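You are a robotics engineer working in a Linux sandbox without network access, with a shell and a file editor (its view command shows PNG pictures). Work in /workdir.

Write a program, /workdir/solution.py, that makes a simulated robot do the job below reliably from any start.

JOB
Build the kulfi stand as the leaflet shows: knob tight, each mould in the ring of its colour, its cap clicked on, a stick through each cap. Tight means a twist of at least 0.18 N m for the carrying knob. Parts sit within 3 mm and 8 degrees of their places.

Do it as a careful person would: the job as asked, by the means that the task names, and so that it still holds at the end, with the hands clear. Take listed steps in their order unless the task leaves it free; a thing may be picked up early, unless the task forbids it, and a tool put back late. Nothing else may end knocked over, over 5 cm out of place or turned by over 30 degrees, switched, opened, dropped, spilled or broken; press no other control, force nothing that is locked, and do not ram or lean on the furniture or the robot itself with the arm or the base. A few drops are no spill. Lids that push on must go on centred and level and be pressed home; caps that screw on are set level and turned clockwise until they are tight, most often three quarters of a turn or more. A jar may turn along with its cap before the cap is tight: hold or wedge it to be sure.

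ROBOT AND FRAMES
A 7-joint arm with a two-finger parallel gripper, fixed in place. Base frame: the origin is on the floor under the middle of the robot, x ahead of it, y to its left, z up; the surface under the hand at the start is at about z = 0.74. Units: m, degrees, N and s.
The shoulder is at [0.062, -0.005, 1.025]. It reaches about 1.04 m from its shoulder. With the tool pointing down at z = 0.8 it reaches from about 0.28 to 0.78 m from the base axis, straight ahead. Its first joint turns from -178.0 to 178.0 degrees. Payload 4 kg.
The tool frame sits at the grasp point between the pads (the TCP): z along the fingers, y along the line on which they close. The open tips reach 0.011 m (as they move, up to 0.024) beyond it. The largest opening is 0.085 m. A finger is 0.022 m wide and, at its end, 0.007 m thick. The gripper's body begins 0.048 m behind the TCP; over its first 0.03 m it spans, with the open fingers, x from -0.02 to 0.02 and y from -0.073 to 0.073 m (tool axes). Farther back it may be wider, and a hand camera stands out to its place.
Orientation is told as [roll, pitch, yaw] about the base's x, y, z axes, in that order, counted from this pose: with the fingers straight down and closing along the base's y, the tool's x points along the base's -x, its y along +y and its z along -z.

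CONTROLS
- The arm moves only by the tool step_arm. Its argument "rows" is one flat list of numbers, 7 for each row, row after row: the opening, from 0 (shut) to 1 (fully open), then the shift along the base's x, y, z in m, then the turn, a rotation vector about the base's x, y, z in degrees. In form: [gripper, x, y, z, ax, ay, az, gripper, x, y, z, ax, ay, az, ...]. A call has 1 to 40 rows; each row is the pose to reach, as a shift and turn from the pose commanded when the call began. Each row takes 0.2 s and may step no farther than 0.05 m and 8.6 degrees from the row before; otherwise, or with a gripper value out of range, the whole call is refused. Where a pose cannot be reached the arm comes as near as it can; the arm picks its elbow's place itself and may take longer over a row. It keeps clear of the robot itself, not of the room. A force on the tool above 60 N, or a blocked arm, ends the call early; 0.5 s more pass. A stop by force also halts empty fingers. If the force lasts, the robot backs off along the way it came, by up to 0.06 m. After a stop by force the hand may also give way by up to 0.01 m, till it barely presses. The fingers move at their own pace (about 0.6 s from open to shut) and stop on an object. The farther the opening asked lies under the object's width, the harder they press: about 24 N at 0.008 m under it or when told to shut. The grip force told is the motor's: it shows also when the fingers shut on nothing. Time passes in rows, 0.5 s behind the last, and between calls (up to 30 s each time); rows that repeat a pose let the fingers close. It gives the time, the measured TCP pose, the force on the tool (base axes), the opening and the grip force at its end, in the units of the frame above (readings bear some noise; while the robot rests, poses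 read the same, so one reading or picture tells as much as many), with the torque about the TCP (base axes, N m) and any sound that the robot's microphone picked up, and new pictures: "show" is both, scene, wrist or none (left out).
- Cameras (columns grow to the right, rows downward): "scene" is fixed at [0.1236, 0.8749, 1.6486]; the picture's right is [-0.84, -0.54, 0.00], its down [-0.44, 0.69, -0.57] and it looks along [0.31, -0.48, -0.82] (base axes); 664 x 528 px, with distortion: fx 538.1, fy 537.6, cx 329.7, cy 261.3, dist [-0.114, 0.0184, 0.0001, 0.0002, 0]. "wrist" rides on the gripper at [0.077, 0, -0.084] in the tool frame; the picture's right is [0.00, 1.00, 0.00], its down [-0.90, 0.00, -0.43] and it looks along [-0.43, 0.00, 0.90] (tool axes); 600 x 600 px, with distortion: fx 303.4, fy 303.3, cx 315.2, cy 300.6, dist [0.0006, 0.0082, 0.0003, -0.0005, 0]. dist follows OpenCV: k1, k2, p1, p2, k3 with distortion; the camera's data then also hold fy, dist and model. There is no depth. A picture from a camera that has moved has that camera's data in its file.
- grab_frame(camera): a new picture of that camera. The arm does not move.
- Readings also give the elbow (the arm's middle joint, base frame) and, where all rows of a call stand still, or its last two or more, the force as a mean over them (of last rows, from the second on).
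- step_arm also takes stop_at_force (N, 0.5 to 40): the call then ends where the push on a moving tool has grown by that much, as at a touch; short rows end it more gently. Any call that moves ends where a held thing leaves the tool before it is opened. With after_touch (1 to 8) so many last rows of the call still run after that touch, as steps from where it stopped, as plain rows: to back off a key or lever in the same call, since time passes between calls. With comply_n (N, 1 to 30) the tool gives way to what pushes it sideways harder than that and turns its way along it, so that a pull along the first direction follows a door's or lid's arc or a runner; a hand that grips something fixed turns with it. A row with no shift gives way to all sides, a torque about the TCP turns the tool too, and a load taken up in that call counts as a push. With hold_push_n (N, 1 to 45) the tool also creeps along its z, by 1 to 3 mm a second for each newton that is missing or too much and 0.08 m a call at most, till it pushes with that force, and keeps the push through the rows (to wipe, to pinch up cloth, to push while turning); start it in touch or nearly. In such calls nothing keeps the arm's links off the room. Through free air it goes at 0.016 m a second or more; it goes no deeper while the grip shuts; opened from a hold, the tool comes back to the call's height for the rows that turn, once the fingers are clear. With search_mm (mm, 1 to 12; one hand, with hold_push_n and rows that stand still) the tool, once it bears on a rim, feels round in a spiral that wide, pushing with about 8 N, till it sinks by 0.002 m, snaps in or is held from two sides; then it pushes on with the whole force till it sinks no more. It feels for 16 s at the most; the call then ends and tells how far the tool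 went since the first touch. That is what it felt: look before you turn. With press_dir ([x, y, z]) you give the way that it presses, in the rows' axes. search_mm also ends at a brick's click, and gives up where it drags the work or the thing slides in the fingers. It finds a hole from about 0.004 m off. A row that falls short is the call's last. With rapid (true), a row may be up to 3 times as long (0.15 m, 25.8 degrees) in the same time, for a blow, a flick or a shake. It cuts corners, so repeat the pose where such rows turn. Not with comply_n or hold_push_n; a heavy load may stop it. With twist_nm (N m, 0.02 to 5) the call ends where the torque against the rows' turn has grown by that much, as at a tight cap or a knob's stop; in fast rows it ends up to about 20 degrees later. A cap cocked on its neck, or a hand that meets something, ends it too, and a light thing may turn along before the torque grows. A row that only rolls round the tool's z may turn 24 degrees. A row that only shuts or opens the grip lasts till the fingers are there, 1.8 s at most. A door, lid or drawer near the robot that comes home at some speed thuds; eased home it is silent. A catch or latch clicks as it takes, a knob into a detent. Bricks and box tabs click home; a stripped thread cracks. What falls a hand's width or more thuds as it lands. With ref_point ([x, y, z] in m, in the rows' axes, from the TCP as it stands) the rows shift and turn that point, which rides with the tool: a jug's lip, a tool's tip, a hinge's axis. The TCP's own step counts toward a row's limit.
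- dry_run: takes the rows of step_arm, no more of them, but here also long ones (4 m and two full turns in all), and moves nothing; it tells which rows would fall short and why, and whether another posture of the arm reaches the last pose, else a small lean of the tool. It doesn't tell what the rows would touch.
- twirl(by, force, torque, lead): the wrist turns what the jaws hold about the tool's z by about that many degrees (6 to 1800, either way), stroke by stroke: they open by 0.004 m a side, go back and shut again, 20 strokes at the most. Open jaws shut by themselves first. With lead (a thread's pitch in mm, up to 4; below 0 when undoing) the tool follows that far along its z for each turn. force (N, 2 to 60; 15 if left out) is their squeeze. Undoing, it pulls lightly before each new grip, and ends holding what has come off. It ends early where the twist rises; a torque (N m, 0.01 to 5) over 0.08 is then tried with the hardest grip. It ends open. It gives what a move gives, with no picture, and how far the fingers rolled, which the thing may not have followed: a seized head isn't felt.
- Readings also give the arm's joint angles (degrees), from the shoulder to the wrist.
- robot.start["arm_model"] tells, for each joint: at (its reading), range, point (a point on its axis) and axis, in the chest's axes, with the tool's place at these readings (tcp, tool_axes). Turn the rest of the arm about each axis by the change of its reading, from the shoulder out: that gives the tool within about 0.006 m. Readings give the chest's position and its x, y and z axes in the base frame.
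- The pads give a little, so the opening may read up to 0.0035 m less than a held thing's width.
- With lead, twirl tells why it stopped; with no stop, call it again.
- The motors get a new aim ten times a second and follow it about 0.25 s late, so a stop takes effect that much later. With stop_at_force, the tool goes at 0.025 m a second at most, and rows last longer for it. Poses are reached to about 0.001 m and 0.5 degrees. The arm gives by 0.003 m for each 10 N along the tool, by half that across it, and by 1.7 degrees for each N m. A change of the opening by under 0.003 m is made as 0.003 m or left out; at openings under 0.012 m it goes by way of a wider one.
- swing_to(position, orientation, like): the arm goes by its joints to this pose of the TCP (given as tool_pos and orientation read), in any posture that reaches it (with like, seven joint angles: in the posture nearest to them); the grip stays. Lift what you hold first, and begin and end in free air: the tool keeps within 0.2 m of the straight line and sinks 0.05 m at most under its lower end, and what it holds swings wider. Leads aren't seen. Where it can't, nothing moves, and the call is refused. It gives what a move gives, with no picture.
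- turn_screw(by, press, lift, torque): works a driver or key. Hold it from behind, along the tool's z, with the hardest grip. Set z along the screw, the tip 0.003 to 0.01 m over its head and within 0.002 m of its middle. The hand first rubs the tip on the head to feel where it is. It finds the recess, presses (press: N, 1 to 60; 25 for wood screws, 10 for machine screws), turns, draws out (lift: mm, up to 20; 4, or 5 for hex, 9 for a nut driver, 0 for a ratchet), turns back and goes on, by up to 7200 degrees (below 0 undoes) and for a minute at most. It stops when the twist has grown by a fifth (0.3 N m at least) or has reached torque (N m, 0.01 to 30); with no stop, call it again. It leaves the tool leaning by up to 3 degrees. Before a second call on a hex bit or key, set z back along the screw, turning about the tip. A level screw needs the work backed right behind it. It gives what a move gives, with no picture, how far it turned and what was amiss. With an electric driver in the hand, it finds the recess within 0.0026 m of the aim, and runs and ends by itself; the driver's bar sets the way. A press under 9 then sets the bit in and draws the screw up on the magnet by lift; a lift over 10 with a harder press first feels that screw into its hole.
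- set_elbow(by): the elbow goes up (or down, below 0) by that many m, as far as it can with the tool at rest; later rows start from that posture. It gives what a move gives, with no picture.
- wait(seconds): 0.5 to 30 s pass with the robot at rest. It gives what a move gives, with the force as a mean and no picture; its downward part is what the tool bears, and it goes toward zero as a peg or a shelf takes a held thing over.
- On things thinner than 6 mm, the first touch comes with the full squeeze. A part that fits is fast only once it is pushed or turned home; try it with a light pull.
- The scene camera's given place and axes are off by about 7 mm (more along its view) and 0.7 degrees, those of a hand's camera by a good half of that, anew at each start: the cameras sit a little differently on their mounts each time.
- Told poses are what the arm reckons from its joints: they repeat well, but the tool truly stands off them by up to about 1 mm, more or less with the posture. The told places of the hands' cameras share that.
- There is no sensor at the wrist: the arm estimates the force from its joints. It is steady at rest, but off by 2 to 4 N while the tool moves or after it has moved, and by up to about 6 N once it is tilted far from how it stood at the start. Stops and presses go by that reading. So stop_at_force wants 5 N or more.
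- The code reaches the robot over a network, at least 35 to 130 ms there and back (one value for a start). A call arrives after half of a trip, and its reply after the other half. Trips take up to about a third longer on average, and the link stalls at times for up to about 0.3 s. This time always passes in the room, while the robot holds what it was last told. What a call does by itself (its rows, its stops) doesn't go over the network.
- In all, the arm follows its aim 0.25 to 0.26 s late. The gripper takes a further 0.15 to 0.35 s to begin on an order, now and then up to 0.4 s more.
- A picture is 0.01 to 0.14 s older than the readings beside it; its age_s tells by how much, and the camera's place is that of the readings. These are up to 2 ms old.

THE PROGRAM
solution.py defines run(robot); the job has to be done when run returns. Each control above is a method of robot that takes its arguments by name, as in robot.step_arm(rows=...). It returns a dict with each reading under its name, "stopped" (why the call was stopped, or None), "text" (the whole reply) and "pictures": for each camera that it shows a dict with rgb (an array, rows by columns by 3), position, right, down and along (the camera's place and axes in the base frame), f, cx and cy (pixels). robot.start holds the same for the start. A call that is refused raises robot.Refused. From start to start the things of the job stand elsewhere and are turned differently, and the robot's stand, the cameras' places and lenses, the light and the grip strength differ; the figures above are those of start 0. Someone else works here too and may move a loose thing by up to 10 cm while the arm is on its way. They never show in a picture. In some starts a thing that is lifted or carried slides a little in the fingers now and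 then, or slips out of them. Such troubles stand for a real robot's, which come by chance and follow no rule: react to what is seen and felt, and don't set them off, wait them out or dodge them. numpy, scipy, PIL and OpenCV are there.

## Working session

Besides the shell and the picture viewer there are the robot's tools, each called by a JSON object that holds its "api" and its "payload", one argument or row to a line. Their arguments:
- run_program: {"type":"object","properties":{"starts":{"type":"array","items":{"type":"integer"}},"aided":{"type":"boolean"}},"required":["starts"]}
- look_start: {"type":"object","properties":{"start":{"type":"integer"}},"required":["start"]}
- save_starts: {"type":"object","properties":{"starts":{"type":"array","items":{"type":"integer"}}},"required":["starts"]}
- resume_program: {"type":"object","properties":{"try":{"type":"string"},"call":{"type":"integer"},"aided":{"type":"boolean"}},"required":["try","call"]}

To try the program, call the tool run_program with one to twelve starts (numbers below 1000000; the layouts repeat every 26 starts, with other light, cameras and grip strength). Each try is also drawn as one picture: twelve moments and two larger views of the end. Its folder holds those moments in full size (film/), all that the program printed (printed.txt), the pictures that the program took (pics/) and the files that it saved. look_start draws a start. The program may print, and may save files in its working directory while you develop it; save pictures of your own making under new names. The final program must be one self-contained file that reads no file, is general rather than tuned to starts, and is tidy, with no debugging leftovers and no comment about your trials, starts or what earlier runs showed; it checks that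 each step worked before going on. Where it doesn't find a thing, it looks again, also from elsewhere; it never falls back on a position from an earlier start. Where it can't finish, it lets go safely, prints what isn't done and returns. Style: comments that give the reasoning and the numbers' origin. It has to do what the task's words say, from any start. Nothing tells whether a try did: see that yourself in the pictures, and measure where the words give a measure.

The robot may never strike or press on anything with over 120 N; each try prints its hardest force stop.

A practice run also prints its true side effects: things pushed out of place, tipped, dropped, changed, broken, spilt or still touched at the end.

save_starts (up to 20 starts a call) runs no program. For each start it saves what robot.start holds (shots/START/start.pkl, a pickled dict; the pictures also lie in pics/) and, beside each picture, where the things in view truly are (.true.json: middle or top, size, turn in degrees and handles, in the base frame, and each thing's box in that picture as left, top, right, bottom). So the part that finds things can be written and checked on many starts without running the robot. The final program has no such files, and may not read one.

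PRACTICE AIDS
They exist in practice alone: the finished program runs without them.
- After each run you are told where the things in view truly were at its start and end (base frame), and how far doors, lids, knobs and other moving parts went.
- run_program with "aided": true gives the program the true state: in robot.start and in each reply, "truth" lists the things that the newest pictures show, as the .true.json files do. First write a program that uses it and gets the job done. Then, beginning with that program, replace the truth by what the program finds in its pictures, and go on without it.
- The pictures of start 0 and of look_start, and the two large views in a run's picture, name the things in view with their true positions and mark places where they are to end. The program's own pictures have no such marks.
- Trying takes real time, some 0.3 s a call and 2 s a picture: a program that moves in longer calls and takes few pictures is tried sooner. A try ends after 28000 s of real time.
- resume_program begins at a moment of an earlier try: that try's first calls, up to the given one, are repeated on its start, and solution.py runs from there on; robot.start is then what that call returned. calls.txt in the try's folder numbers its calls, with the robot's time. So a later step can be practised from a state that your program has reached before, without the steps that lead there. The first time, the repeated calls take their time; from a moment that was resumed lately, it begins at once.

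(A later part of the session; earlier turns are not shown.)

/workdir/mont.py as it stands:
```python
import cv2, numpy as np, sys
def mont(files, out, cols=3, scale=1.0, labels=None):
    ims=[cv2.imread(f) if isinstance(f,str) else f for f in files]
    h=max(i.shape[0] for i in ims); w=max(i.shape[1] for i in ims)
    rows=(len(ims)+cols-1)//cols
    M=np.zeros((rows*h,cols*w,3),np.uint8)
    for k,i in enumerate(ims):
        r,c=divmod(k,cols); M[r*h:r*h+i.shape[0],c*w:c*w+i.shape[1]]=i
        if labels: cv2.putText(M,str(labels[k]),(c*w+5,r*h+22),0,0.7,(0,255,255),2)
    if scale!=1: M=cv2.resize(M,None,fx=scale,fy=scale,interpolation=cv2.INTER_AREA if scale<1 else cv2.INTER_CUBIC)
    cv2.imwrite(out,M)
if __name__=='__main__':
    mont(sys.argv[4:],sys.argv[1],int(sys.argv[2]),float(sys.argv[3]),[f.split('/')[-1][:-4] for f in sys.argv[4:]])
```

```bash
cd /workdir && sed 's/  */ /g' $(ls -d runs/* | tail -1)/log.txt
```

```text
stay (0, 0, 0) [-0.1 0.1 0.1] [0. 0. 0.]
out (90, 40, 0) [-10.1 -5.3 0.2] [0. 0. 0.]
stay (0, 0, 0) [-10.1 -5.2 0.2] [0. 0. 0.]
down (0, 0, -25) [-10.4 -4.9 0.4] [0. 0. 0.]
down (0, 0, -25) [-10.5 -4.7 0.2] [0. 0. 0.]
down (0, 0, -25) [-10.4 -4.7 -0. ] [-0. 0.1 -0. ]
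down (0, 0, -4) [-9.7 -4.6 0.5] [0. 0. 0.]
down (0, 0, -4) [-10.1 -4.6 -0.3] [-0. 0.1 -0. ]
down (0, 0, -4) [-10.1 -4.6 0.1] [0. 0. 0.]
stay (0, 0, 0) [-10.1 -4.7 0.1] [0. 0. 0.]
x (0.4, 0, 0) [-10.5 -4.7 0.1] [0. 0. 0.]
x (0.4, 0, 0) [-9.9 -5.3 -0. ] [0. 0. 0.]
x (0.4, 0, 0) [-10.3 -5.1 -0. ] [0. 0. 0.]
x (0.4, 0, 0) [-10.7 -5.1 -0. ] [0. 0. 0.]
y (0, 0.4, 0) [-10.4 -4.4 0.3] [0. 0. 0.]
y (0, 0.4, 0) [-10.3 -5. 0.2] [0. 0. 0.]
y (0, 0.4, 0) [-9.7 -4.4 0.6] [0. 0. 0.]
y (0, 0.4, 0) [-9.8 -4.9 0.4] [0. 0. 0.]
down (0, 0, -4) [-9.7 -5.1 -0.4] [0. 0. 0.]
down (0, 0, -4) [-9.5 -5. -0.1] [-0. 0.1 -0. ]
down (0, 0, -4) [-9.9 -5. 0.4] [0. 0. 0.]
up (0, 0, 40) [-10.1 -4.7 -0.3] [0. 0. 0.]
down (0, 0, -10) [-10. -4.5 0.3] [0. 0. 0.]
down (0, 0, -10) [-9.8 -4.4 0.4] [0. 0. 0.]
down (0, 0, -10) [-10.2 -5.1 0.3] [0. 0. 0.]
down (0, 0, -10) [-10.2 -5.1 -0. ] [0. 0. 0.]
spin (0, 0, 0) [-10.1 -4.8 0.2] [ 0. -0.1 0. ]
spin (0, 0, 0) [-10.3 -4.4 -0. ] [-0. -0.4 0.1]
spin (0, 0, 0) [-10.3 -4.7 -0.4] [ 0.1 -0.2 0. ]
spin (0, 0, 0) [-10.5 -4.3 -0.1] [-0. 0. -0.3]
spin (0, 0, 0) [-10. -4. -0.1] [ 0.1 0.1 -0.3]
spin (0, 0, 0) [-10.9 -4.5 -0.5] [-0.1 -0. -0.1]
down (0, 0, -1.5) [-10.7 -5. 0.2] [-0.1 -0. -0.1]
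down (0, 0, -1.5) [-10.5 -4.8 0.1] [-0.1 -0. -0.1]
down (0, 0, -1.5) [-10.7 -5. 0.4] [-0.1 -0. -0.1]
down (0, 0, -1.5) [-10.7 -4.8 0.4] [-0.1 -0. -0.1]
down (0, 0, -1.5) [-10.7 -4.8 0.4] [-0.1 -0. -0.1]
down (0, 0, -1.5) [-10.5 -4.8 0.4] [-0.1 -0. -0.1]
down (0, 0, -1.5) [-10.5 -4.8 0.2] [-0.1 -0. -0.1]
down (0, 0, -1.5) [-10.5 -4.9 0.3] [-0.1 -0. -0.1]
```

```bash
cd /workdir && grep -A3 "^twirl" runs/011_start1/log.txt | cut -c1-300; tail -32 runs/011_start1/log.txt | head -16 | sed 's/  */ /g' | cut -c1-260; ls runs/011_start1/film | head -20; python - <<'E'
from mont import mont
import glob,cv2
F=sorted(glob.glob('/workdir/runs/011_start1/film/*'))
print([cv2.imread(f).shape for f in F[-3:]])
mont(F[-2:],'v/a.png',2)
E
```

```text
twirl ang -90 d [  0.2   2.9 -18.4] F [-0.3 -0.9 -0.4] Tz 0.0 w 49.2  
time: 588.2
tool_pos: [0.6433, 0.2086, 0.8843]
orientation: [0.9, 0.3, 112.1]
shut ang 70 d [ -0.4 -2.8 -10.7] F [-2.8 -1.9 2.1] Tz 0.1 w 33.6 
push ang 70 d [ -0.4 -2.8 -10.7] F [-4.1 -3.1 6.1] Tz 0.09 w 33.6 
 turn ang 35 d [ -1.1 -0.2 -10.4] F [-7.6 -2.8 6.1] Tz 0.14 w 33.6 
 turn ang -0 d [ -1.9 2.8 -10.1] F [-10. -0.5 7.7] Tz 0.21 w 33.6 
 turn ang -35 d [ 0.4 0. -9.7] F [-10.3 0.4 7.8] Tz 0.1 w 33.3 
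 turn ang -70 d [ 1.2 1.8 -10. ] F [-7.3 3.2 8.5] Tz 0.14 w 33.3 
[{'name': 'kulfi stand', 'centre': [0.644, 0.208, 0.808], 'size': [0.16, 0.16, 0.133], 'yaw': -89.0, 'tilt': 2, 'foot_top_z': [0.738, 0.878]}, {'name': 'carrying knob', 'centre': [0.646, 0.206, 0.881], 'size': [0.034, 0.034, 0.032], 'yaw': -40.0, 'tilt': 2, 'f
open ang -70 d [ -0.8 3.2 -10.7] F [-1. 0.4 1. ] Tz 0.06 w 41.2 
back ang 70 d [ 4.1 -5.8 -12. ] F [-2.2 0.7 -0.7] Tz 0.16 w 41.6 
shut ang 70 d [ 0.8 -5.6 -11.4] F [-8. -1.1 2.3] Tz 0.22 w 33.6 
push ang 70 d [ 0.8 -5.5 -11.4] F [-8.5 -1.3 5.5] Tz 0.27 w 33.6 
 turn ang 35 d [-0.4 2. -9.9] F [-10. -1. 7.3] Tz 0.22 w 33.6 
 turn ang -0 d [ 0.2 0.2 -8.8] F [-11. 1.4 11.5] Tz 0.26 w 33.6 
 turn ang -35 d [ 1.2 -0.6 -9.8] F [-10.5 -1.1 12.5] Tz -0.01 w 33.6 
 turn ang -70 d [ 1.6 2.6 -11.8] F [-7.2 2.4 12.5] Tz 0.1 w 33.3 
[{'name': 'kulfi stand', 'centre': [0.646, 0.207, 0.809], 'size': [0.16, 0.16, 0.133], 'yaw': -90.0, 'tilt': 3, 'foot_top_z': [0.737, 0.882]}, {'name': 'carrying knob', 'centre': [0.649, 0.204, 0.882], 'size': [0.034, 0.034, 0.032], 'yaw': -58.0, 'tilt': 3, 'f
00_0s.png
01_21s.png
02_50s.png
03_106s.png
04_130s.png
05_179s.png
06_215s.png
07_286s.png
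08_340s.png
09_405s.png
10_504s.png
11_588s.png
[(400, 640, 3), (400, 640, 3), (400, 640, 3)]
```

View /workdir/v/a.png

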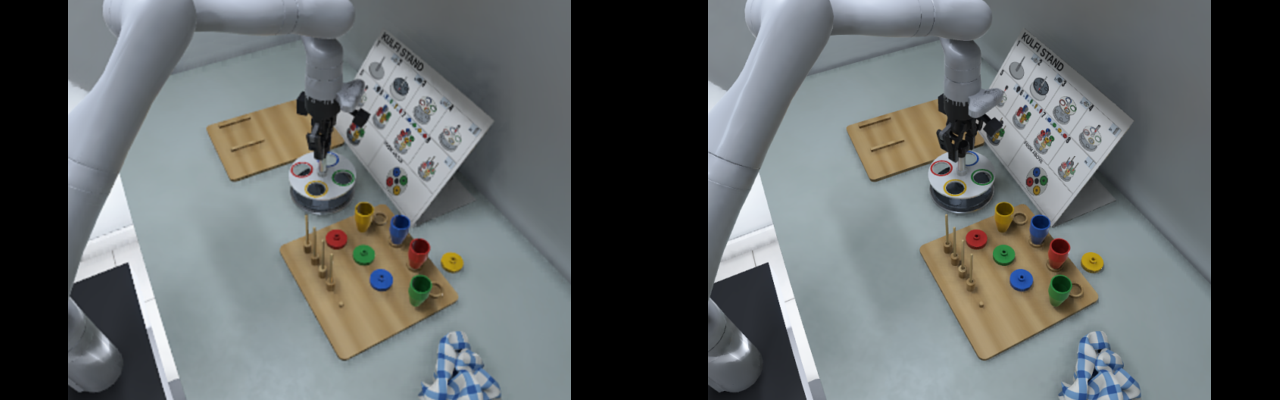

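```bash
cd /workdir && wc -l src/*.py && cat mk.sh && cat src/10_base.py src/20_arm.py
```

```text
   122 src/10_base.py
   143 src/20_arm.py
    89 src/30_view.py
   126 src/40_shape.py
    82 src/42_parts.py
    71 src/44_hand.py
   121 src/46_maps.py
   129 src/50_fit.py
   237 src/55_search.py
    58 src/58_calib.py
    94 src/60_ground.py
   145 src/65_scene.py
   207 src/70_plan.py
   122 src/80_look.py
   279 src/90_build.py
  2025 total
#!/bin/bash
cd /workdir; for f in src/*.py; do cat $f; echo; echo; done > solution.py; cat devlog.py >> solution.py; python -m py_compile solution.py
import collections
import copy
import functools
import heapq
import itertools
import re

import cv2
import numpy as np
from scipy import ndimage
from scipy.optimize import least_squares
from scipy.spatial import cKDTree
from scipy.spatial.transform import Rotation

MM = 0.001
X, Y, Z = np.eye(3)
TABLE_Z = 0.74  # told with the job; the parts' true heights are measured
BOARD_Z = TABLE_Z + 10 * MM  # the wooden boards that the parts are laid out on


class Setback(Exception):
    """A step did not work; the caller looks again and makes a new plan."""


# ---------------------------------------------------------------- geometry
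# A pose is a 4x4 matrix. Angles are in degrees.

def unit(v):
    v = np.asarray(v, float)
    return v / np.maximum(np.linalg.norm(v, axis=-1, keepdims=True), 1e-12)


def norm(v):
    return np.linalg.norm(v, axis=-1)


def wrap(angle, period=360.0):
    return (angle + period / 2) % period - period / 2


def heading(v):
    return np.degrees(np.arctan2(v[1], v[0]))


def towards(angle):
    return np.array([np.cos(np.radians(angle)), np.sin(np.radians(angle)), 0.0])


def angle_between(a, b):
    return np.degrees(np.arccos(np.clip(unit(a) @ unit(b), -1, 1)))


def cross(a, b):
    return np.array([a[1] * b[2] - a[2] * b[1], a[2] * b[0] - a[0] * b[2], a[0] * b[1] - a[1] * b[0]])


def signed_angle(a, b, axis):
    return np.degrees(np.arctan2(cross(a, b) @ axis, a @ b))


def turn(axis, angle):
    return cv2.Rodrigues(np.radians(angle) * np.asarray(axis, float))[0]


def rotvec(matrix):
    return Rotation.from_matrix(matrix[:3, :3]).as_rotvec(degrees=True)


def pose(position=(0, 0, 0), axes=None):
    result = np.eye(4)
    result[:3, 3] = position
    if axes is not None:
        result[:3, :3] = axes
    return result


def inverse(frame):
    return pose(-frame[:3, :3].T @ frame[:3, 3], frame[:3, :3].T)


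def apply(frame, points):
    return np.asarray(points, float) @ frame[:3, :3].T + frame[:3, 3]


def shifted(frame, shift):
    return pose(frame[:3, 3] + shift, frame[:3, :3])


def turned_about(frame, point, rotation):
    return pose(point + rotation @ (frame[:3, 3] - point), rotation @ frame[:3, :3])


def shortest_turn(a, b):
    """The smallest rotation that takes direction a to direction b."""
    axis = cross(a, b)
    if norm(axis) < 1e-9:
        axis = cross(a, X if abs(a[0]) < 0.9 else Y)
    return turn(unit(axis), angle_between(a, b))


def blend(a, b, share):
    between = rotvec(b[:3, :3] @ a[:3, :3].T)
    return pose(a[:3, 3] + share * (b[:3, 3] - a[:3, 3]), turn(between, share) @ a[:3, :3])


def gap(a, b):
    """Distance and angle between two poses."""
    cosine = (np.trace(a[:3, :3].T @ b[:3, :3]) - 1) / 2
    return norm(a[:3, 3] - b[:3, 3]), np.degrees(np.arccos(np.clip(cosine, -1, 1)))


def tool_axes(camera_side, lean=0.0):
    """Fingers down, closing on a level line, with the camera towards the heading camera_side.

    A positive lean swings the fingertips towards that side, which brings the camera on top.
    """
    return turn(Z, camera_side) @ turn(Y, -lean) @ np.diag([1.0, -1.0, -1.0])


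def small_pose(values):
    """A pose from a shift in mm and a rotation vector in degrees."""
    return pose(np.asarray(values[:3]) * MM, turn(values[3:], 1))
# ---------------------------------------------------------------- the arm

class Kinematics:
    """The arm with its elbow straight up (third joint at zero), which is the posture it is kept in."""

    # Well inside the joints' ranges. Near zero at the fourth the arm is stretched, and at the sixth its wrist flips.
    LOW = np.array([-170, -20, -1, 17, -125, 14, -160])
    HIGH = np.array([170, 115, 1, 138, 125, 112, 160])

    def __init__(self, start):
        model = start["arm_model"]
        points = np.array(model["point"])
        self.shoulder = np.array(start["chest position"]) + [*points[0, :2], points[1, 2]]
        self.upper = norm(points[3] - points[1])
        self.fore = norm(points[5] - points[3])
        self.hand = norm(points[5] - model["tcp"])

    def azimuth(self, point):
        return heading(np.asarray(point)[:2] - self.shoulder[:2])

    def radius(self, point):
        return norm(np.asarray(point)[:2] - self.shoulder[:2])

    def joints(self, tool):
        """Joint angles for a tool pose; an arm that is too short comes out stretched."""
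        along = tool[:3, 2]
        wrist = tool[:3, 3] - self.hand * along - self.shoulder
        cosine = (wrist @ wrist - self.upper ** 2 - self.fore ** 2) / (2 * self.upper * self.fore)
        elbow = np.arccos(np.clip(cosine, -1, 1))
        lift = (np.arctan2(np.hypot(wrist[0], wrist[1]), wrist[2])
                - np.arctan2(self.fore * np.sin(elbow), self.upper + self.fore * np.cos(elbow)))
        swing = heading(wrist)
        forearm = np.sin(lift + elbow) * towards(swing) + np.cos(lift + elbow) * Z
        hinge = unit(cross(forearm, along))
        return np.array([swing, np.degrees(lift), 0.0, np.degrees(elbow),
                         signed_angle(towards(swing + 90), hinge, -forearm), angle_between(forearm, along),
                         signed_angle(hinge, -tool[:3, 1], -along)])

    def margin(self, tool):
        """Degrees left to the nearest joint limit; below zero the pose is not to be used."""
        q = self.joints(tool)
        return np.delete(np.minimum(q - self.LOW, self.HIGH - q), 2).min()

    def polar(self, tool):
        """A pose as azimuth, radius, height, lean (a level rotation vector) and spin about the fingers."""
        azimuth = self.azimuth(tool[:3, 3])
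        axes = turn(Z, -azimuth) @ tool[:3, :3]
        lean = shortest_turn(-Z, axes[:, 2])
        last_joint = self.joints(tool)[6]
        spin = last_joint + wrap(heading(lean.T @ axes[:, 0]) - last_joint)
        return np.array([azimuth, self.radius(tool[:3, 3]), tool[2, 3], *rotvec(lean), spin])

    def from_polar(self, values):
        azimuth, radius, height, *lean, spin = values
        return pose([*(self.shoulder + radius * towards(azimuth))[:2], height],
                    turn(Z, azimuth) @ turn(lean, 1) @ tool_axes(spin))

    def drawn_in(self, tool):
        """The pose, moved level towards the shoulder as far as it takes to be in reach."""
        inwards = -towards(self.azimuth(tool[:3, 3] - self.hand * tool[:3, 2]))
        for _ in range(300):
            if self.joints(tool)[3] >= self.LOW[3] - 4:
                break
            tool = shifted(tool, 1.5 * MM * inwards)
        return tool

    def arc(self, start, end):
        """Poses from start to end, round the shoulder, spinning the way that does not wind the wrist up."""
        a, b = self.polar(start), self.polar(end)
        count = int(np.ceil(max(gap(start, end)[0] / 0.025, np.abs(b - a).max() / 6.0, 1)))
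        return [self.drawn_in(self.from_polar(a + (b - a) * i / count)) for i in range(1, count)] + [end]


class Arm:
    """Moves the tool through poses. Rows count from the measured pose, which cancels the arm's sag."""

    FULL_OPENING = 0.085

    def __init__(self, robot):
        self.robot = robot
        self.kin = Kinematics(robot.start)
        self.reply = robot.start
        self.opening = self.FULL_OPENING

    @property
    def tool(self):
        axes = Rotation.from_euler("xyz", self.reply["orientation"], degrees=True).as_matrix()
        return pose(self.reply["tool_pos"], axes @ np.diag([-1.0, 1.0, -1.0]))

    @property
    def width(self):
        return self.reply["width"]

    @property
    def force(self):
        return np.array(self.reply["force"])

    @property
    def torque(self):
        return np.array(self.reply["ft_torque"])

    def call(self, control, **arguments):
        self.reply = getattr(self.robot, control)(**arguments)

    def follow(self, poses, **options):
        """One row for each pose. Returns whether all of them were run."""
        for first in range(0, len(poses), 40):
            origin = self.tool
            rows = [[min(self.opening / self.FULL_OPENING, 1.0), *(p[:3, 3] - origin[:3, 3]),
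                     *rotvec(p[:3, :3] @ origin[:3, :3].T)] for p in poses[first:first + 40]]
            self.call("step_arm", rows=np.ravel(rows).tolist(), **options)
            if self.reply["stopped"] or "out of reach" in self.reply["text"]:
                return False
        return True

    def through(self, waypoints, step=0.03, **options):
        """Straight lines through the waypoints, at most step and 7 degrees a row (0.2 s)."""
        poses, last = [], self.tool
        for waypoint in waypoints:
            distance, angle = gap(last, waypoint)
            count = max(1, int(np.ceil(max(distance / step, angle / 7.0))))
            poses += [blend(last, waypoint, (i + 1) / count) for i in range(count)]
            last = waypoint
        return self.follow(poses, **options)

    def line(self, target, step=0.03, **options):
        return self.through([target], step, **options)

    def rise(self, height, step=0.01, **options):
        return self.line(self.kin.drawn_in(shifted(self.tool, height * Z)), step, **options)

    def stay(self, rows=1, **options):
        return self.follow([self.tool] * rows, **options)

    def grip(self, opening):
        self.opening = max(opening, 0.0)
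        self.stay(2)

    def swing(self, target):
        """Goes to a pose by the joints, ending with the elbow up."""
        axes = target[:3, :3] @ np.diag([-1.0, 1.0, -1.0])
        self.call("swing_to", position=target[:3, 3].tolist(), like=self.kin.joints(target).tolist(),
                  orientation=Rotation.from_matrix(axes).as_euler("xyz", degrees=True).tolist())
```

```bash
cd /workdir && cat src/90_build.py devlog.py
```

```text
# ---------------------------------------------------------------- handling a part

TOUCH = 7.0  # N; the force reading is off by up to 4 N while the arm moves
GIVE = 0.3 * MM  # how far the arm gives along the tool for each newton
DOWN = [0, 0, -1]


class Handler(Scout):
    """Picks parts up, keeps track of them in the fingers and sets them down."""

    def pick(self, part, move):
        """Takes the part, after two close looks; the last is taken with the fingertips just above it."""
        arm, scene = self.arm, self.scene
        grasp = inverse(part.pose) @ move.start @ move.tool
        tips = apply(part.pose @ grasp, hand_at(move.opening).corners[:2])[..., 2].min()
        clear = min(apply(part.pose, part.shape.surface)[:, 2].max() - tips + 5 * MM, 45 * MM)
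        views = []
        for height in (clear + 55 * MM, clear):
            target = self.kin.drawn_in(shifted(part.pose @ grasp, height * Z))
            if views:
                arm.line(target, 0.02)
            else:
                self.travel(target, move.opening)
            views.append(self.look())
            scene.close_fit(part, views)
            scene.confirm(self.view)
            if scene.lost:
                raise Setback("something has been moved")
        target = part.pose @ grasp
        arm.through([shifted(target, height * Z) for height in (clear, 4 * MM, 2 * MM, 0)], 4 * MM, stop_at_force=TOUCH)
        log('at grasp', part, target)
        if gap(arm.tool, target)[0] > 3.5 * MM:
            arm.rise(clear)
            scene.lose(part)
            raise Setback(f"the fingers met something on the way to the {part.name}")
        self.held = part.at(inverse(arm.tool) @ target @ inverse(move.tool))
        self.grip_width, part.pose = move.width, None
        self.squeeze()
        log('closed', part)
        arm.through([self.kin.drawn_in(shifted(arm.tool, height * MM * Z)) for height in (2, 6, 14, 26, 40)])
        self.check_grip()

    def squeeze(self):
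        self.arm.grip(self.grip_width - 10 * MM)  # the full force comes at 8 mm
        self.check_grip()

    def holding(self):
        """The opening reads up to 3.5 mm less than a held part's width."""
        return self.held is not None and -3.9 * MM < self.arm.width - self.grip_width < 4 * MM

    def check_grip(self):
        if not self.holding():
            raise Setback(f"the {self.held.name} is not in the fingers")

    def sight_held(self):
        """Measures where the part sits in the fingers. It can slide and swivel on the pads, but not leave their plane."""
        view = self.look()
        self.check_grip()
        part, = self.carried(view.tool)
        axes = part.pose[:3, :3] @ turn(Z, heading(part.pose[:3, :3].T @ view.tool[:3, 1]) - 90)
        spin = {DISH: 0.3, PLATE: 2}.get(part.shape, 0)  # the pads square the dish's boss
        fit = track(part, [view], (1, 0.5, 0.4, 0.7, 1.5, spin), (3, 0.5, 3, 0.7, 6, 2 * spin),
                    axes=axes, pivot=apply(view.tool, (fingertip(self.grip_width) - 8 * MM) * Z))
        log('held', fit)
        self.held.pose = inverse(view.tool) @ fit.pose
        view.hidden_by = [fit.part]
        return view

    def lower(self, goal, stop, slow):
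        """Lowers the tool to stop above goal, slowly round the heights in slow. Returns the height that it got to."""
        heights = [self.arm.tool[2, 3] - goal[2, 3]]
        while heights[-1] > stop:  # a stop comes 0.25 s late: at 1 mm a row that adds 4 N
            step = np.clip(np.abs(heights[-1] - np.array(slow)).min() - 3 * MM, 1 * MM, 5 * MM)
            heights.append(max(heights[-1] - step, stop))
        self.arm.follow([shifted(goal, height * Z) for height in heights], stop_at_force=TOUCH)
        log('lowered', stop / MM, (self.arm.tool[:3, 3] - goal[:3, 3]) / MM)
        self.check_grip()
        return self.arm.tool[2, 3] - goal[2, 3]

    def ease(self):
        """Takes the push off, so that the hand does not spring forward as it opens."""
        if self.arm.force[2] > 4:
            self.arm.rise(GIVE * self.arm.force[2])

    def let_go(self, part):
        """Opens, and draws the fingertips up past the part's top."""
        arm = self.arm
        self.ease()
        part.pose, self.held = arm.tool @ self.held.pose, None
        arm.grip(self.grip_width + LET_GO)
        tips = apply(arm.tool, hand_at(self.grip_width).corners[:2])[..., 2].min()
        arm.rise(apply(part.pose, part.shape.surface)[:, 2].max() - tips + 25 * MM)

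    def put_down(self, part):
        """Sets the held part on free table."""
        rests = self.planner.rests(*self.carried(self.arm.tool))
        goal = self.planner.best_goal(self.held, self.grip_width, rests, REST_RISE)
        if goal is None:
            raise Setback(f"there is no place to put the {part.name} down")
        self.travel(shifted(goal @ inverse(self.held.pose), REST_RISE * Z))
        self.sight_held()
        target = goal @ inverse(self.held.pose)
        self.arm.line(shifted(target, 15 * MM * Z))
        self.lower(target, -4 * MM, [0])
        self.let_go(part)
        part.pose = goal


# ---------------------------------------------------------------- the job

class Builder(Handler):

    def vantage(self, hover, carrier):
        """A pose near the hover from which the held part hides little of its carrier."""
        back = -unit((hover[:3, :3] @ (self.mount.true[:3, 3] - self.held.middle)) * [1, 1, 0])
        room, sights = Room(self.scene), []
        for offset in (0, 0.03, 0.06, 0.09, 0.11):
            view = copy.copy(self.view)
            tool = self.kin.drawn_in(shifted(hover, 22 * MM * Z + offset * back))
            view.told, view.width, view.maps = tool @ self.mount.told, self.grip_width, {}
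            view.masked, view.hidden_by = [], self.carried(tool)
            edges = apply(carrier.pose, carrier.shape.edges(apply(inverse(carrier.pose), view.eye))[0])
            if offset == 0 or min(room.of_hand(tool, self.grip_width), room.of_part(self.held.shape, tool @ self.held.pose)) > 0.01:
                sights.append((offset - min(in_sight(view, edges).mean(), 0.55), tool))
        return min(sights, key=cost_of)[1]

    def insert(self, part, seat):
        """Lines the held part up over its carrier and lowers it past each gate in turn."""
        arm, scene, views = self.arm, self.scene, []
        spin, bias, twist = inverse(seat_of(part)) @ seat, np.zeros(3), 0

        def goal(height=0.0):
            return shifted(seat_of(part) @ spin @ pose(axes=turn(Z, twist)) @ inverse(self.held.pose), bias + height * Z)

        def sight():
            views.append(self.sight_held())
            scene.follow_stand(views[-2:])
            if part.carrier is not scene.stand:
                part.carrier.pose = scene.refit(part.carrier, views[-2:]).pose
                log('carrier', scene.refit(part.carrier, views[-2:]))

        hover = part.gates[0] + HOVER
        self.travel(self.vantage(goal(hover), part.carrier))
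        sight()
        arm.through([self.kin.drawn_in(goal(hover + 20 * MM)), goal(hover)], 0.02)
        for gate, stop in zip(part.gates, [*(part.gates[1:] + 4 * MM), -5 * MM]):
            through = gate - 3.5 * MM if part.shape in (KNOB, CAP) else max(stop, 0) + 2.5 * MM
            for twist in (0, 3, -3) if part.shape.keyed else (0, 0):
                sight()
                if any(self.lower(goal(), stop, [gate, 0]) < through for _ in range(2)):
                    break
                arm.stay(3, hold_push_n=8, search_mm=4, press_dir=DOWN)
                felt = (arm.tool - goal())[:3, 3] * [1, 1, 0]
                log('searched', felt / MM, (arm.tool - goal())[2, 3] / MM)
                self.ease()
                if self.lower(shifted(goal(), felt), stop, [gate, 0]) < through:
                    bias += felt
                    break
                arm.rise(goal(gate + 5 * MM)[2, 3] - arm.tool[2, 3])
                views.clear()
            else:
                raise Setback(f"the {part.name} does not go in")

    def stroke(self, way, step, most):
        """Poses that turn the hand round the knob, as far as the arm can go and has room."""
        room, axis = Room(self.scene), apply(self.arm.tool, self.held.middle)
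        poses = [turned_about(self.arm.tool, axis, turn(Z, way * angle)) for angle in np.arange(step, most + step / 2, step)]
        return [self.arm.tool, *itertools.takewhile(
            lambda tool: self.kin.margin(tool) > -3 and room.of_hand(tool, self.grip_width + LET_GO) > 3 * MM, poses)]

    def tighten(self, part):
        arm = self.arm
        for _ in range(14):
            arm.stay(3, hold_push_n=15, press_dir=DOWN)
            poses = self.stroke(-1, 5, 150)
            done = not arm.follow(poses, hold_push_n=15, press_dir=DOWN, twist_nm=0.15)
            log('text', len(poses), round(gap(arm.tool, poses[0])[1]), round((arm.tool @ self.held.pose - seat_of(part))[2, 3] / MM, 1))
            if done:
                for torque in (0.2, 0.3):
                    poses = self.stroke(-1, 1, 38)
                    done = not arm.follow(poses, hold_push_n=20, press_dir=DOWN, twist_nm=torque)
                    log('text', len(poses), round(gap(arm.tool, poses[0])[1]))
                    self.ease()
                    arm.grip(self.grip_width + LET_GO)
                    log('text')
                    self.squeeze()
                if done:
                    return
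            self.ease()
            arm.grip(self.grip_width + LET_GO)
            arm.follow(self.stroke(1, 8, 152))
            self.squeeze()
            log('text')

    def press(self, part):
        for force in (10, 20, 30, 38, 45):
            self.arm.stay(6, hold_push_n=force, press_dir=DOWN)
            log('text', round((self.arm.tool @ self.held.pose - seat_of(part))[2, 3] / MM, 1))
            if "click" in self.arm.reply["text"]:
                break

    def advance(self, part):
        """Brings the part one move nearer to its seat."""
        scene, planner = self.scene, self.planner
        if self.held is None:
            move, final = planner.next_move(part)
            log('move', part, move, final)
            if move is NO_MOVE:
                scene.lose(part)
                raise Setback(f"there is no way to grip the {part.name}")
            self.pick(part, move)
            self.goes = 2 * final
        else:
            self.sight_held()
        self.goes -= 1
        seat = planner.best_goal(self.held, self.grip_width, planner.seats(part), part.gates[0] + HOVER)
        if self.goes < 0 or seat is None:
            self.put_down(part)
            return
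        self.insert(part, seat)
        if part.shape is KNOB:
            self.tighten(part)
        elif part.shape is CAP:
            self.press(part)
        self.fastened.add(part)
        self.let_go(part)
        scene.built.append(part)
        try:
            scene.follow_stand([self.look()])
        finally:
            scene.built.pop()
        fit = scene.refit(part, [self.view])
        part.pose = fit.pose
        log('placed', part, round(fit.support, 2))
        if fit.support < 0.3:
            scene.lose(part)

    def seated(self, part):
        return (part.pose is not None and off_seat(part) < 3 * MM and part.tilt < 8
                and (part in self.fastened or part.shape not in (KNOB, CAP)))

    def recover(self, part):
        """After a setback: a part that is no longer gripped as planned is let go, and counts as lost."""
        if self.held is not None:
            self.arm.stay(2)
            if not self.holding():
                self.grip_width = max(self.grip_width, self.arm.width)
                self.let_go(part)
                self.scene.lose(part)

    def assemble(self, part):
        self.scene.checked.clear()
        for _ in range(10):
            try:
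                self.look_around()
                if part in self.scene.lost:
                    break
                if self.seated(part):
                    self.scene.built.append(part)
                    return
                self.advance(part)
            except Setback as setback:
                log('SETBACK', str(setback))
                self.recover(part)
        raise Setback(f"the {part.name} could not be put in")

    def build(self):
        self.fastened = set()
        self.find_area()
        self.survey()
        log('surveyed')
        for shape in (DISH, PLATE, SPACER, KNOB, MOULD, CAP, STICK):
            group = [part for part in self.scene.parts if part.shape is shape]
            for part in sorted(group, key=lambda part: -self.kin.radius(seat_of(part)[:3, 3])):
                self.assemble(part)


def run(robot):
    Builder(robot).build()


# ---- DEV ONLY
import pickle, time as _time, traceback as _tb
np.set_printoptions(precision=2, suppress=True, linewidth=200)
_LOG = open('log.txt', 'w'); _SNAP = []
def _p(*a): print('%6.1f' % B.arm.reply['time'], *a, file=_LOG, flush=True)
_N = {'kulfi stand': 'stand', 'carrying knob': 'knob', 'bamboo stick': 'stick'}
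def _err(part):
    T = [t for t in (_TRUTH[0] or []) if part.name.startswith(_N.get(t['name'], t['name'].replace('mould cap', 'cap')))]
    if not T: return ''
    t = min(T, key=lambda t: norm(part.middle - t['centre']))
    return 'err %s tilt %.1f/%s' % (((part.middle - t['centre']) / MM).round(1), part.tilt, t['tilt'])
_LAST = {}; _CUR = [None]; _TRUTH = [None]; _CALLS = [0]; _PICS = [0]
_call = Arm.call
def _c(self, control, **a):
    _call(self, control, **a); _CALLS[0] += 1
    if self.reply.get('pictures'):
        _TRUTH[0] = self.reply.get('truth'); _PICS[0] += 1
        for t in _TRUTH[0] or []:
            o = _LAST.get(t['name']); _LAST[t['name']] = t
            if o and 'stick' not in t['name'] and norm(np.subtract(o['centre'], t['centre'])) > 0.004 and not (_CUR[0] or '').startswith(_N.get(t['name'], t['name'].replace('mould cap', 'cap'))):
                _p('   TRUTH moved', t['name'], o['centre'], t['centre'], t['tilt'], 'pic', _PICS[0])
    odd = [l for l in self.reply['text'].split('\n') if not re.match(r'(time|mean force|joints allow|tool_pos|orientation|force|ft_torque|width|gripper_force|joint angles|elbow|chest)', l) and 'picture' not in l and '.png' not in l and l.strip()]
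    odd = [l for l in odd if not re.match(r'(ran|Ran|done|Done)', l)]
    if odd: _p('   call', _CALLS[0], '|'.join(odd).replace('the force on the tool changed by as much as was asked','FORCE').split('; the commanded pose')[0][:300])
Arm.call = _c
def log(kind, *a):
    arm = B.arm
    if kind == 'find':
        _p('find', a[0], np.array(a[1:5]), a[5].middle.round(3) * 1000, round(a[5].tilt))
    elif kind == 'move':
        part, m, final = a; _CUR[0] = part.name
        _p('==', part.name, 'final' if final else 'REST', 'cost %.1f' % m.cost, '' if m is NO_MOVE else 'slant %.0f w %.0f/%.0f tcp %s' % (angle_between(m.tool[:3, 2], -Z) * np.sign(m.tool[2, 0]), m.width / MM, m.opening / MM, (m.tool[:3, 3] / MM).round()), 'call', _CALLS[0])
    elif a and isinstance(a[0], Fit):
        f = a[0]; _p('  ', kind, 'pic', _PICS[0], f.change.round(1), 'sup %.2f/%.2f seen %.1f' % (f.support, getattr(f, 'other', f).support, f.seen), _err(f.part), *a[1:])
        v = B.view; _SNAP.append((kind, _PICS[0], f.part.name, f.pose))
    elif kind == 'confirm':
        if a[1] + 0.5 * a[2] < 0.8: _p('   confirm', a[0].name, np.array(a[1:]), 'pic', _PICS[0], _err(a[0]))
    elif kind == 'at grasp':
        _p('   at grasp', ((arm.tool - a[1])[:3, 3] / MM), 'F', arm.force)
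    elif kind == 'closed':
        _p('   closed %.1f' % (arm.width / MM), arm.reply['gripper_force'], 'F', arm.force)
    elif kind == 'placed':
        p = a[0]; _p('   placed', ((inverse(p.carrier.pose @ p.seat) @ p.pose)[:3, 3] / MM).round(1), _err(p), *a[1:])
    elif kind == 'text':
        _p('   z %.1f' % ((arm.tool[2, 3] - TABLE_Z) / MM), 'F', arm.force, 'T', arm.torque, 'w %.1f' % (arm.width / MM), *a)
    else:
        _p('  ', kind, *[round(x, 2) if isinstance(x, float) else x for x in a], 'F', arm.force)
_VIEWS = []
_look = Scout.look
def _l(self):
    v = _look(self); P = self.arm.reply['pictures']['wrist']
    _VIEWS.append({k: x for k, x in P.items() if k != 'rgb'} | dict(n=_PICS[0], call=_CALLS[0], width=v.width, truth=_TRUTH[0], poses=[p.pose for p in self.scene.parts], built=[p.name for p in self.scene.built], held=self.held and (self.held.name, self.held.pose), holders=[h.pose for h in self.scene.holders]))
    return v
Scout.look = _l
_run = run
def run(robot):
    t0 = _time.process_time()
    try: _run(robot)
    except Exception as e:
        _p(_tb.format_exc()); print('EXC', repr(e)[:200])
    finally:
        g = B.scene.ground
        pickle.dump(dict(views=_VIEWS, snaps=_SNAP, mount=B.mount.__dict__, area=B.scene.area and B.scene.area.__dict__, ground=g and g.__dict__ | dict(region=g.region.__dict__), start={k: v for k, v in robot.start.items() if k != 'pictures'}), open('dev.pkl', 'wb'))
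        _p('END calls', _CALLS[0], 'pics', _PICS[0], 'cpu %.0f' % (_time.process_time() - t0))
_init = Scout.__init__
def _i(self, robot):
    global B
    B = self; _init(self, robot)
Scout.__init__ = _i
```

```bash
cd /workdir && cat src/42_parts.py src/65_scene.py
```

```text
# The parts' sizes in mm were measured by fitting these models to close pictures from several sides.
RING_OFFSET = 36.0  # the rings' middles lie this far along both sides of the square post
RING_PLACES = [(RING_OFFSET * x, RING_OFFSET * y) for x, y in ((1, 1), (1, -1), (-1, -1), (-1, 1))]
STAND = Shape([Solid((79, 0), (79.8, 1), (79.8, 7), (79, 8)), Solid((8.95, 8), (8.95, 58), square=True),
               Solid((6, 58), (6, 75), square=True), Solid((4.95, 75), (4.95, 118.5)), Solid((4, 118.5), (4, 132.5))])
DISH = Shape([Solid((72.9, 0), (72.9, 6.4)), Solid((13.85, 4), (13.85, 18), square=True)],
             [mark(70.25, 6.4), mark(9.6, 18, square=True)])
PLATE = Shape([Solid((79.8, 0), (79.8, 5)), Solid((12.8, 5), (12.8, 18.8))],
              [mark(6.5, 18.8, square=True)] + [mark(size, 5, at=at) for at in RING_PLACES for size in (22.5, 26.85)])
SPACER = Shape([Solid((8.2, 0), (8.8, 0.6), (8.8, 42.4), (8.2, 43))], [mark(5.7, 43), mark(5.7, 0, -1)])
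KNOB = Shape([Solid((9.5, 0), (9.5, 13)), Solid((9.5, 13), (16.3, 17), (16.3, 29), (14.05, 32))],
             [mark(4.6, 0, -1), mark(14.05, 32)])
MOULD = Shape([Solid((10.8, 0), (20.5, 44), (20.5, 71), (19.7, 72))], [mark(17.8, 72)])
CAP = Shape([Solid((23.3, 0), (23.8, 1), (23.8, 11), (22.8, 12)), Solid((7.1, 12), (7.1, 19.2))], [mark(3.15, 19), mark(3.15, 0, -1), mark(21, 0, -1)])
STICK = Shape([Solid((2, 0), (2.7, 1), (2.7, 124), (2, 125))])
HOLDER = Shape([Solid((8.7, 0), (8.7, 26.5))])  # the wooden socket that a stick waits in
COLOURS = ("blue", "green", "yellow", "red")  # the plate's rings, in the order of RING_PLACES


class Part:
    """A thing of the job. Seen from any side, each of its paints lies within paint_gap of its middle."""

    def __init__(self, name, shape, paints=("edge",), paint_gap=11 * MM):
        self.name, self.shape, self.paints, self.paint_gap = name, shape, paints, paint_gap
        self.pose = self.carrier = self.seat = self.gates = None

    def on(self, carrier, height, gates, at=(0, 0)):
        """Its place in the carrier's frame, in mm. Gates are the heights where it has to get past an edge."""
        self.carrier, self.seat = carrier, pose(np.array([*at, height]) * MM)
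        self.gates = (np.array(gates) - height) * MM
        return self

    @property
    def middle(self):
        return apply(self.pose, self.shape.middle)

    @property
    def tilt(self):
        return angle_between(self.pose[:3, 2], Z)

    @property
    def plain(self):
        """Whether it is of one colour all over."""
        return len(self.paints) == 1 and self.paints[0] != "edge"

    def at(self, frame):
        other = copy.copy(self)
        other.pose = frame
        return other


def seat_of(part):
    """Where the part belongs, given where its carrier is: plumb under the carrier's edge that it meets first."""
    seat = part.carrier.pose @ part.seat
    return turned_about(seat, apply(seat, part.gates[0] * Z), shortest_turn(seat[:3, 2], Z))


def off_seat(part):
    """How far the part's middle is from its place on its carrier."""
    return norm(part.middle - apply(part.carrier.pose @ part.seat, part.shape.middle))


def stands_in_holder(part):
    return part.shape is STICK and part.tilt < 10 and part.pose[2, 3] < BOARD_Z + 15 * MM


def holder_of(stick):
    return Part("holder", HOLDER).at(pose([*apply(stick.pose, 13 * MM * Z)[:2], BOARD_Z]))


def parts_of_the_job():
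    """In the leaflet's order."""
    stand = Part("stand", STAND)
    dish = Part("drip dish", DISH, ("slate",), 13 * MM).on(stand, 8, (132.5, 75, 58))
    plate = Part("holder plate", PLATE, COLOURS, 36 * MM).on(stand, 58, (132.5, 118.5, 75))
    spacer = Part("spacer tube", SPACER).on(stand, 76.8, (132.5, 118.5))
    knob = Part("knob", KNOB, ("black",), 1 * MM).on(stand, 119.8, (132.5,))
    moulds = [Part(f"{colour} mould", MOULD, (colour,), 1 * MM).on(plate, -45, (5, -36), at)
              for colour, at in zip(COLOURS, RING_PLACES)]
    caps = [Part(f"{colour} cap", CAP, (colour,), 1 * MM).on(mould, 64, (72,)) for colour, mould in zip(COLOURS, moulds)]
    sticks = [Part(f"stick for the {cap.name}", STICK, ("edge", "wood"), 4 * MM).on(cap, -61, (19.2,)) for cap in caps]
    return [stand, dish, plate, spacer, knob, *moulds, *caps, *sticks]
# ---------------------------------------------------------------- what is known of the scene

class Scene:
    """Where the parts were last seen. A loose part's pose is None while it is held or lost."""

    def __init__(self):
        self.parts = parts_of_the_job()
        self.stand = self.parts[0]
        self.built = [self.stand]  # the parts that are in their places
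        self.lost = dict.fromkeys(self.parts)  # the parts to be looked for, each with where it was
        self.checked = set()  # those that were seen from several sides just now
        self.holders = []
        self.area = self.ground = None

    def others(self, *without):
        names = [part.name for part in without]
        return [part for part in self.parts + self.holders if part.pose is not None and part.name not in names]

    def loose(self):
        return self.others(*self.built, *self.holders)

    def top_disc(self):
        return [part for part in self.built if part.shape.keyed][-1]

    def move_built(self, motion):
        for part in self.built:
            part.pose = motion @ part.pose

    def lose(self, part):
        self.lost[part] = part.middle
        if part not in self.built:
            part.pose = None

    def locate(self, wanted, views, region, fallen=False):
        """Looks for parts in the views, the plainest first, since what is found rules out places for the rest.

        With fallen, they may also lie on the stand, and sticks and spacer on their sides.
        """
        for part in sorted(wanted, key=lambda part: [part.shape is shape for shape in (SPACER, STICK, STAND)]):
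            others = [other for other in self.others(part) if not (part.shape is STICK and other.shape is HOLDER)]
            if part is self.stand and len(self.built) > 1:
                top = self.top_disc()
                frame = find(top, views, region, self.others(*self.built), axes=[Z], highest=top.pose[2, 3] + 0.015)
                if frame is not None:
                    self.move_built(frame @ inverse(top.pose))
            else:
                axes = [Z] if part.shape in (STICK, SPACER) and not fallen else None
                frame = find(part, views, region, others, axes=axes)
                if frame is None and fallen and part.carrier in self.built:
                    frame = find_on_carrier(part, views, others)
                    if frame is None:
                        frame = find(part, views, region, others, highest=TABLE_Z + 0.1)
                part.pose = frame
            if frame is None:
                self.lost.setdefault(part)
                continue
            self.lost.pop(part, None)
            self.checked.add(part)
            if stands_in_holder(part):
                self.holders = [holder_of(part)] + [holder for holder in self.holders
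                                                    if norm(holder.middle - holder_of(part).middle) > 15 * MM]

    def map_ground(self, views):
        self.ground = Ground(views, self.area.grown((0.27, 0.3)), self.others())

    def update(self, views, region):
        """Checks the loose parts that the views show well, and looks for all that are lost."""
        for part in self.loose():
            near, others = showing(part, views), self.others(part)
            fit = settle(part, near, others) if len(near) > 1 else None
            if fit is not None and holds_up(fit, near, others):
                part.pose = fit.pose
                self.checked.add(part)
            elif fit is not None and fit.seen > 1.7 and region.holds(part.middle):
                log('gone', fit, paint_share(fit.part, near, others), part.name)
                self.lose(part)
        self.locate(self.lost, views, region, fallen=True)

    def confirm(self, view):
        """Gives up the loose parts that a view should show plainly, and does not."""
        for part in self.loose():
            if part not in self.checked and norm(part.middle - view.eye) < 0.3 and showing(part, [view]):
                others = self.others(part)
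                match = Match.of_part(part, view, 4, others)
                if match.share > 0.7:
                    log('confirm', part, match.support(2.5).mean(), paint_share(part, [view], others))
                    if match.support(2.5).mean() + 0.5 * paint_share(part, [view], others) < 0.55:
                        self.lose(part)

    def close_fit(self, part, views):
        """Refines a loose part's pose from close by. Height and tilt are known well from the survey's wider base."""
        tilt, spin, others = part.tilt % 180 > 0.01, part.shape.keyed, self.others(part)
        fit = track(part, views, (1.5, 1.5, 0.5, tilt, tilt, 2 * spin), (5, 5, 0.7, 3 * tilt, 3 * tilt, 6 * spin), others)
        log('close', fit, round(paint_share(fit.part, views, others), 2))
        if fit.support > 0.42 and paint_share(fit.part, views, others) > 0.2:
            part.pose = fit.pose
        elif part in self.checked:
            self.checked.remove(part)  # it is trusted this once
        else:
            self.lose(part)

    def follow_stand(self, views):
        """Follows the stand, which any touch may shift. Its turn shows well only once the plate is on."""
        turning = self.top_disc().shape is PLATE
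        fit = track(self.stand, views, (1.5, 1.5, 0.3, 0, 0, 1.5 * turning), (6, 6, 0.3, 0, 0, 10 * turning),
                    self.others(*self.built), riders=self.built[1:])
        log('stand', fit)
        if fit.support < 0.3 and self.stand not in self.checked:
            self.lose(self.stand)
            raise Setback("the stand is not where it was")
        self.move_built(fit.motion)

    def refit(self, part, views):
        """A part in the stand, within its play."""
        tilt, spin = 1.2 * (part.shape in (MOULD, CAP, STICK)), 1.5 * (part.shape in (DISH, PLATE))
        return Fit(part, views, (0.8, 0.8, 0.3, tilt, tilt, spin), self.others(part))


class Room:
    """How much room the hand, and what it holds, has among the things of the scene."""

    def __init__(self, scene, without=(), touched=None):
        things = [apply(part.pose, part.shape.surface) for part in scene.others(*without)]
        self.things, self.floor = np.vstack([np.zeros((0, 3)), *things]), np.zeros((0, 3))
        if scene.ground is not None:
            self.things, self.floor = np.vstack([self.things, scene.ground.clutter]), scene.ground.boards
        if touched is not None:  # the pads may come as near to the part they grip as to the floor
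            self.floor = np.vstack([self.floor, apply(touched.pose, touched.shape.surface)])

    def of_hand(self, tool, width):
        hand, back = hand_at(width), inverse(tool)
        corners = apply(tool, hand.corners)

        def distances(points):
            return hand.distances(apply(back, points[within(points, corners.reshape(-1, 3), FAR)]))

        over_floor = np.minimum(distances(self.floor), corners[..., 2].min(1) - TABLE_Z)
        if over_floor[:2].min() < 0.2 * MM or over_floor[2:].min() < 2 * MM:
            return -MM
        return distances(self.things).min()

    def of_part(self, shape, frame):
        points = apply(frame, shape.surface)
        near = np.vstack([cloud[within(cloud, points, FAR)] for cloud in (self.things, self.floor)])
        return min(shape.distance(apply(inverse(frame), near)).min(initial=FAR), points[:, 2].min() - TABLE_Z)
```

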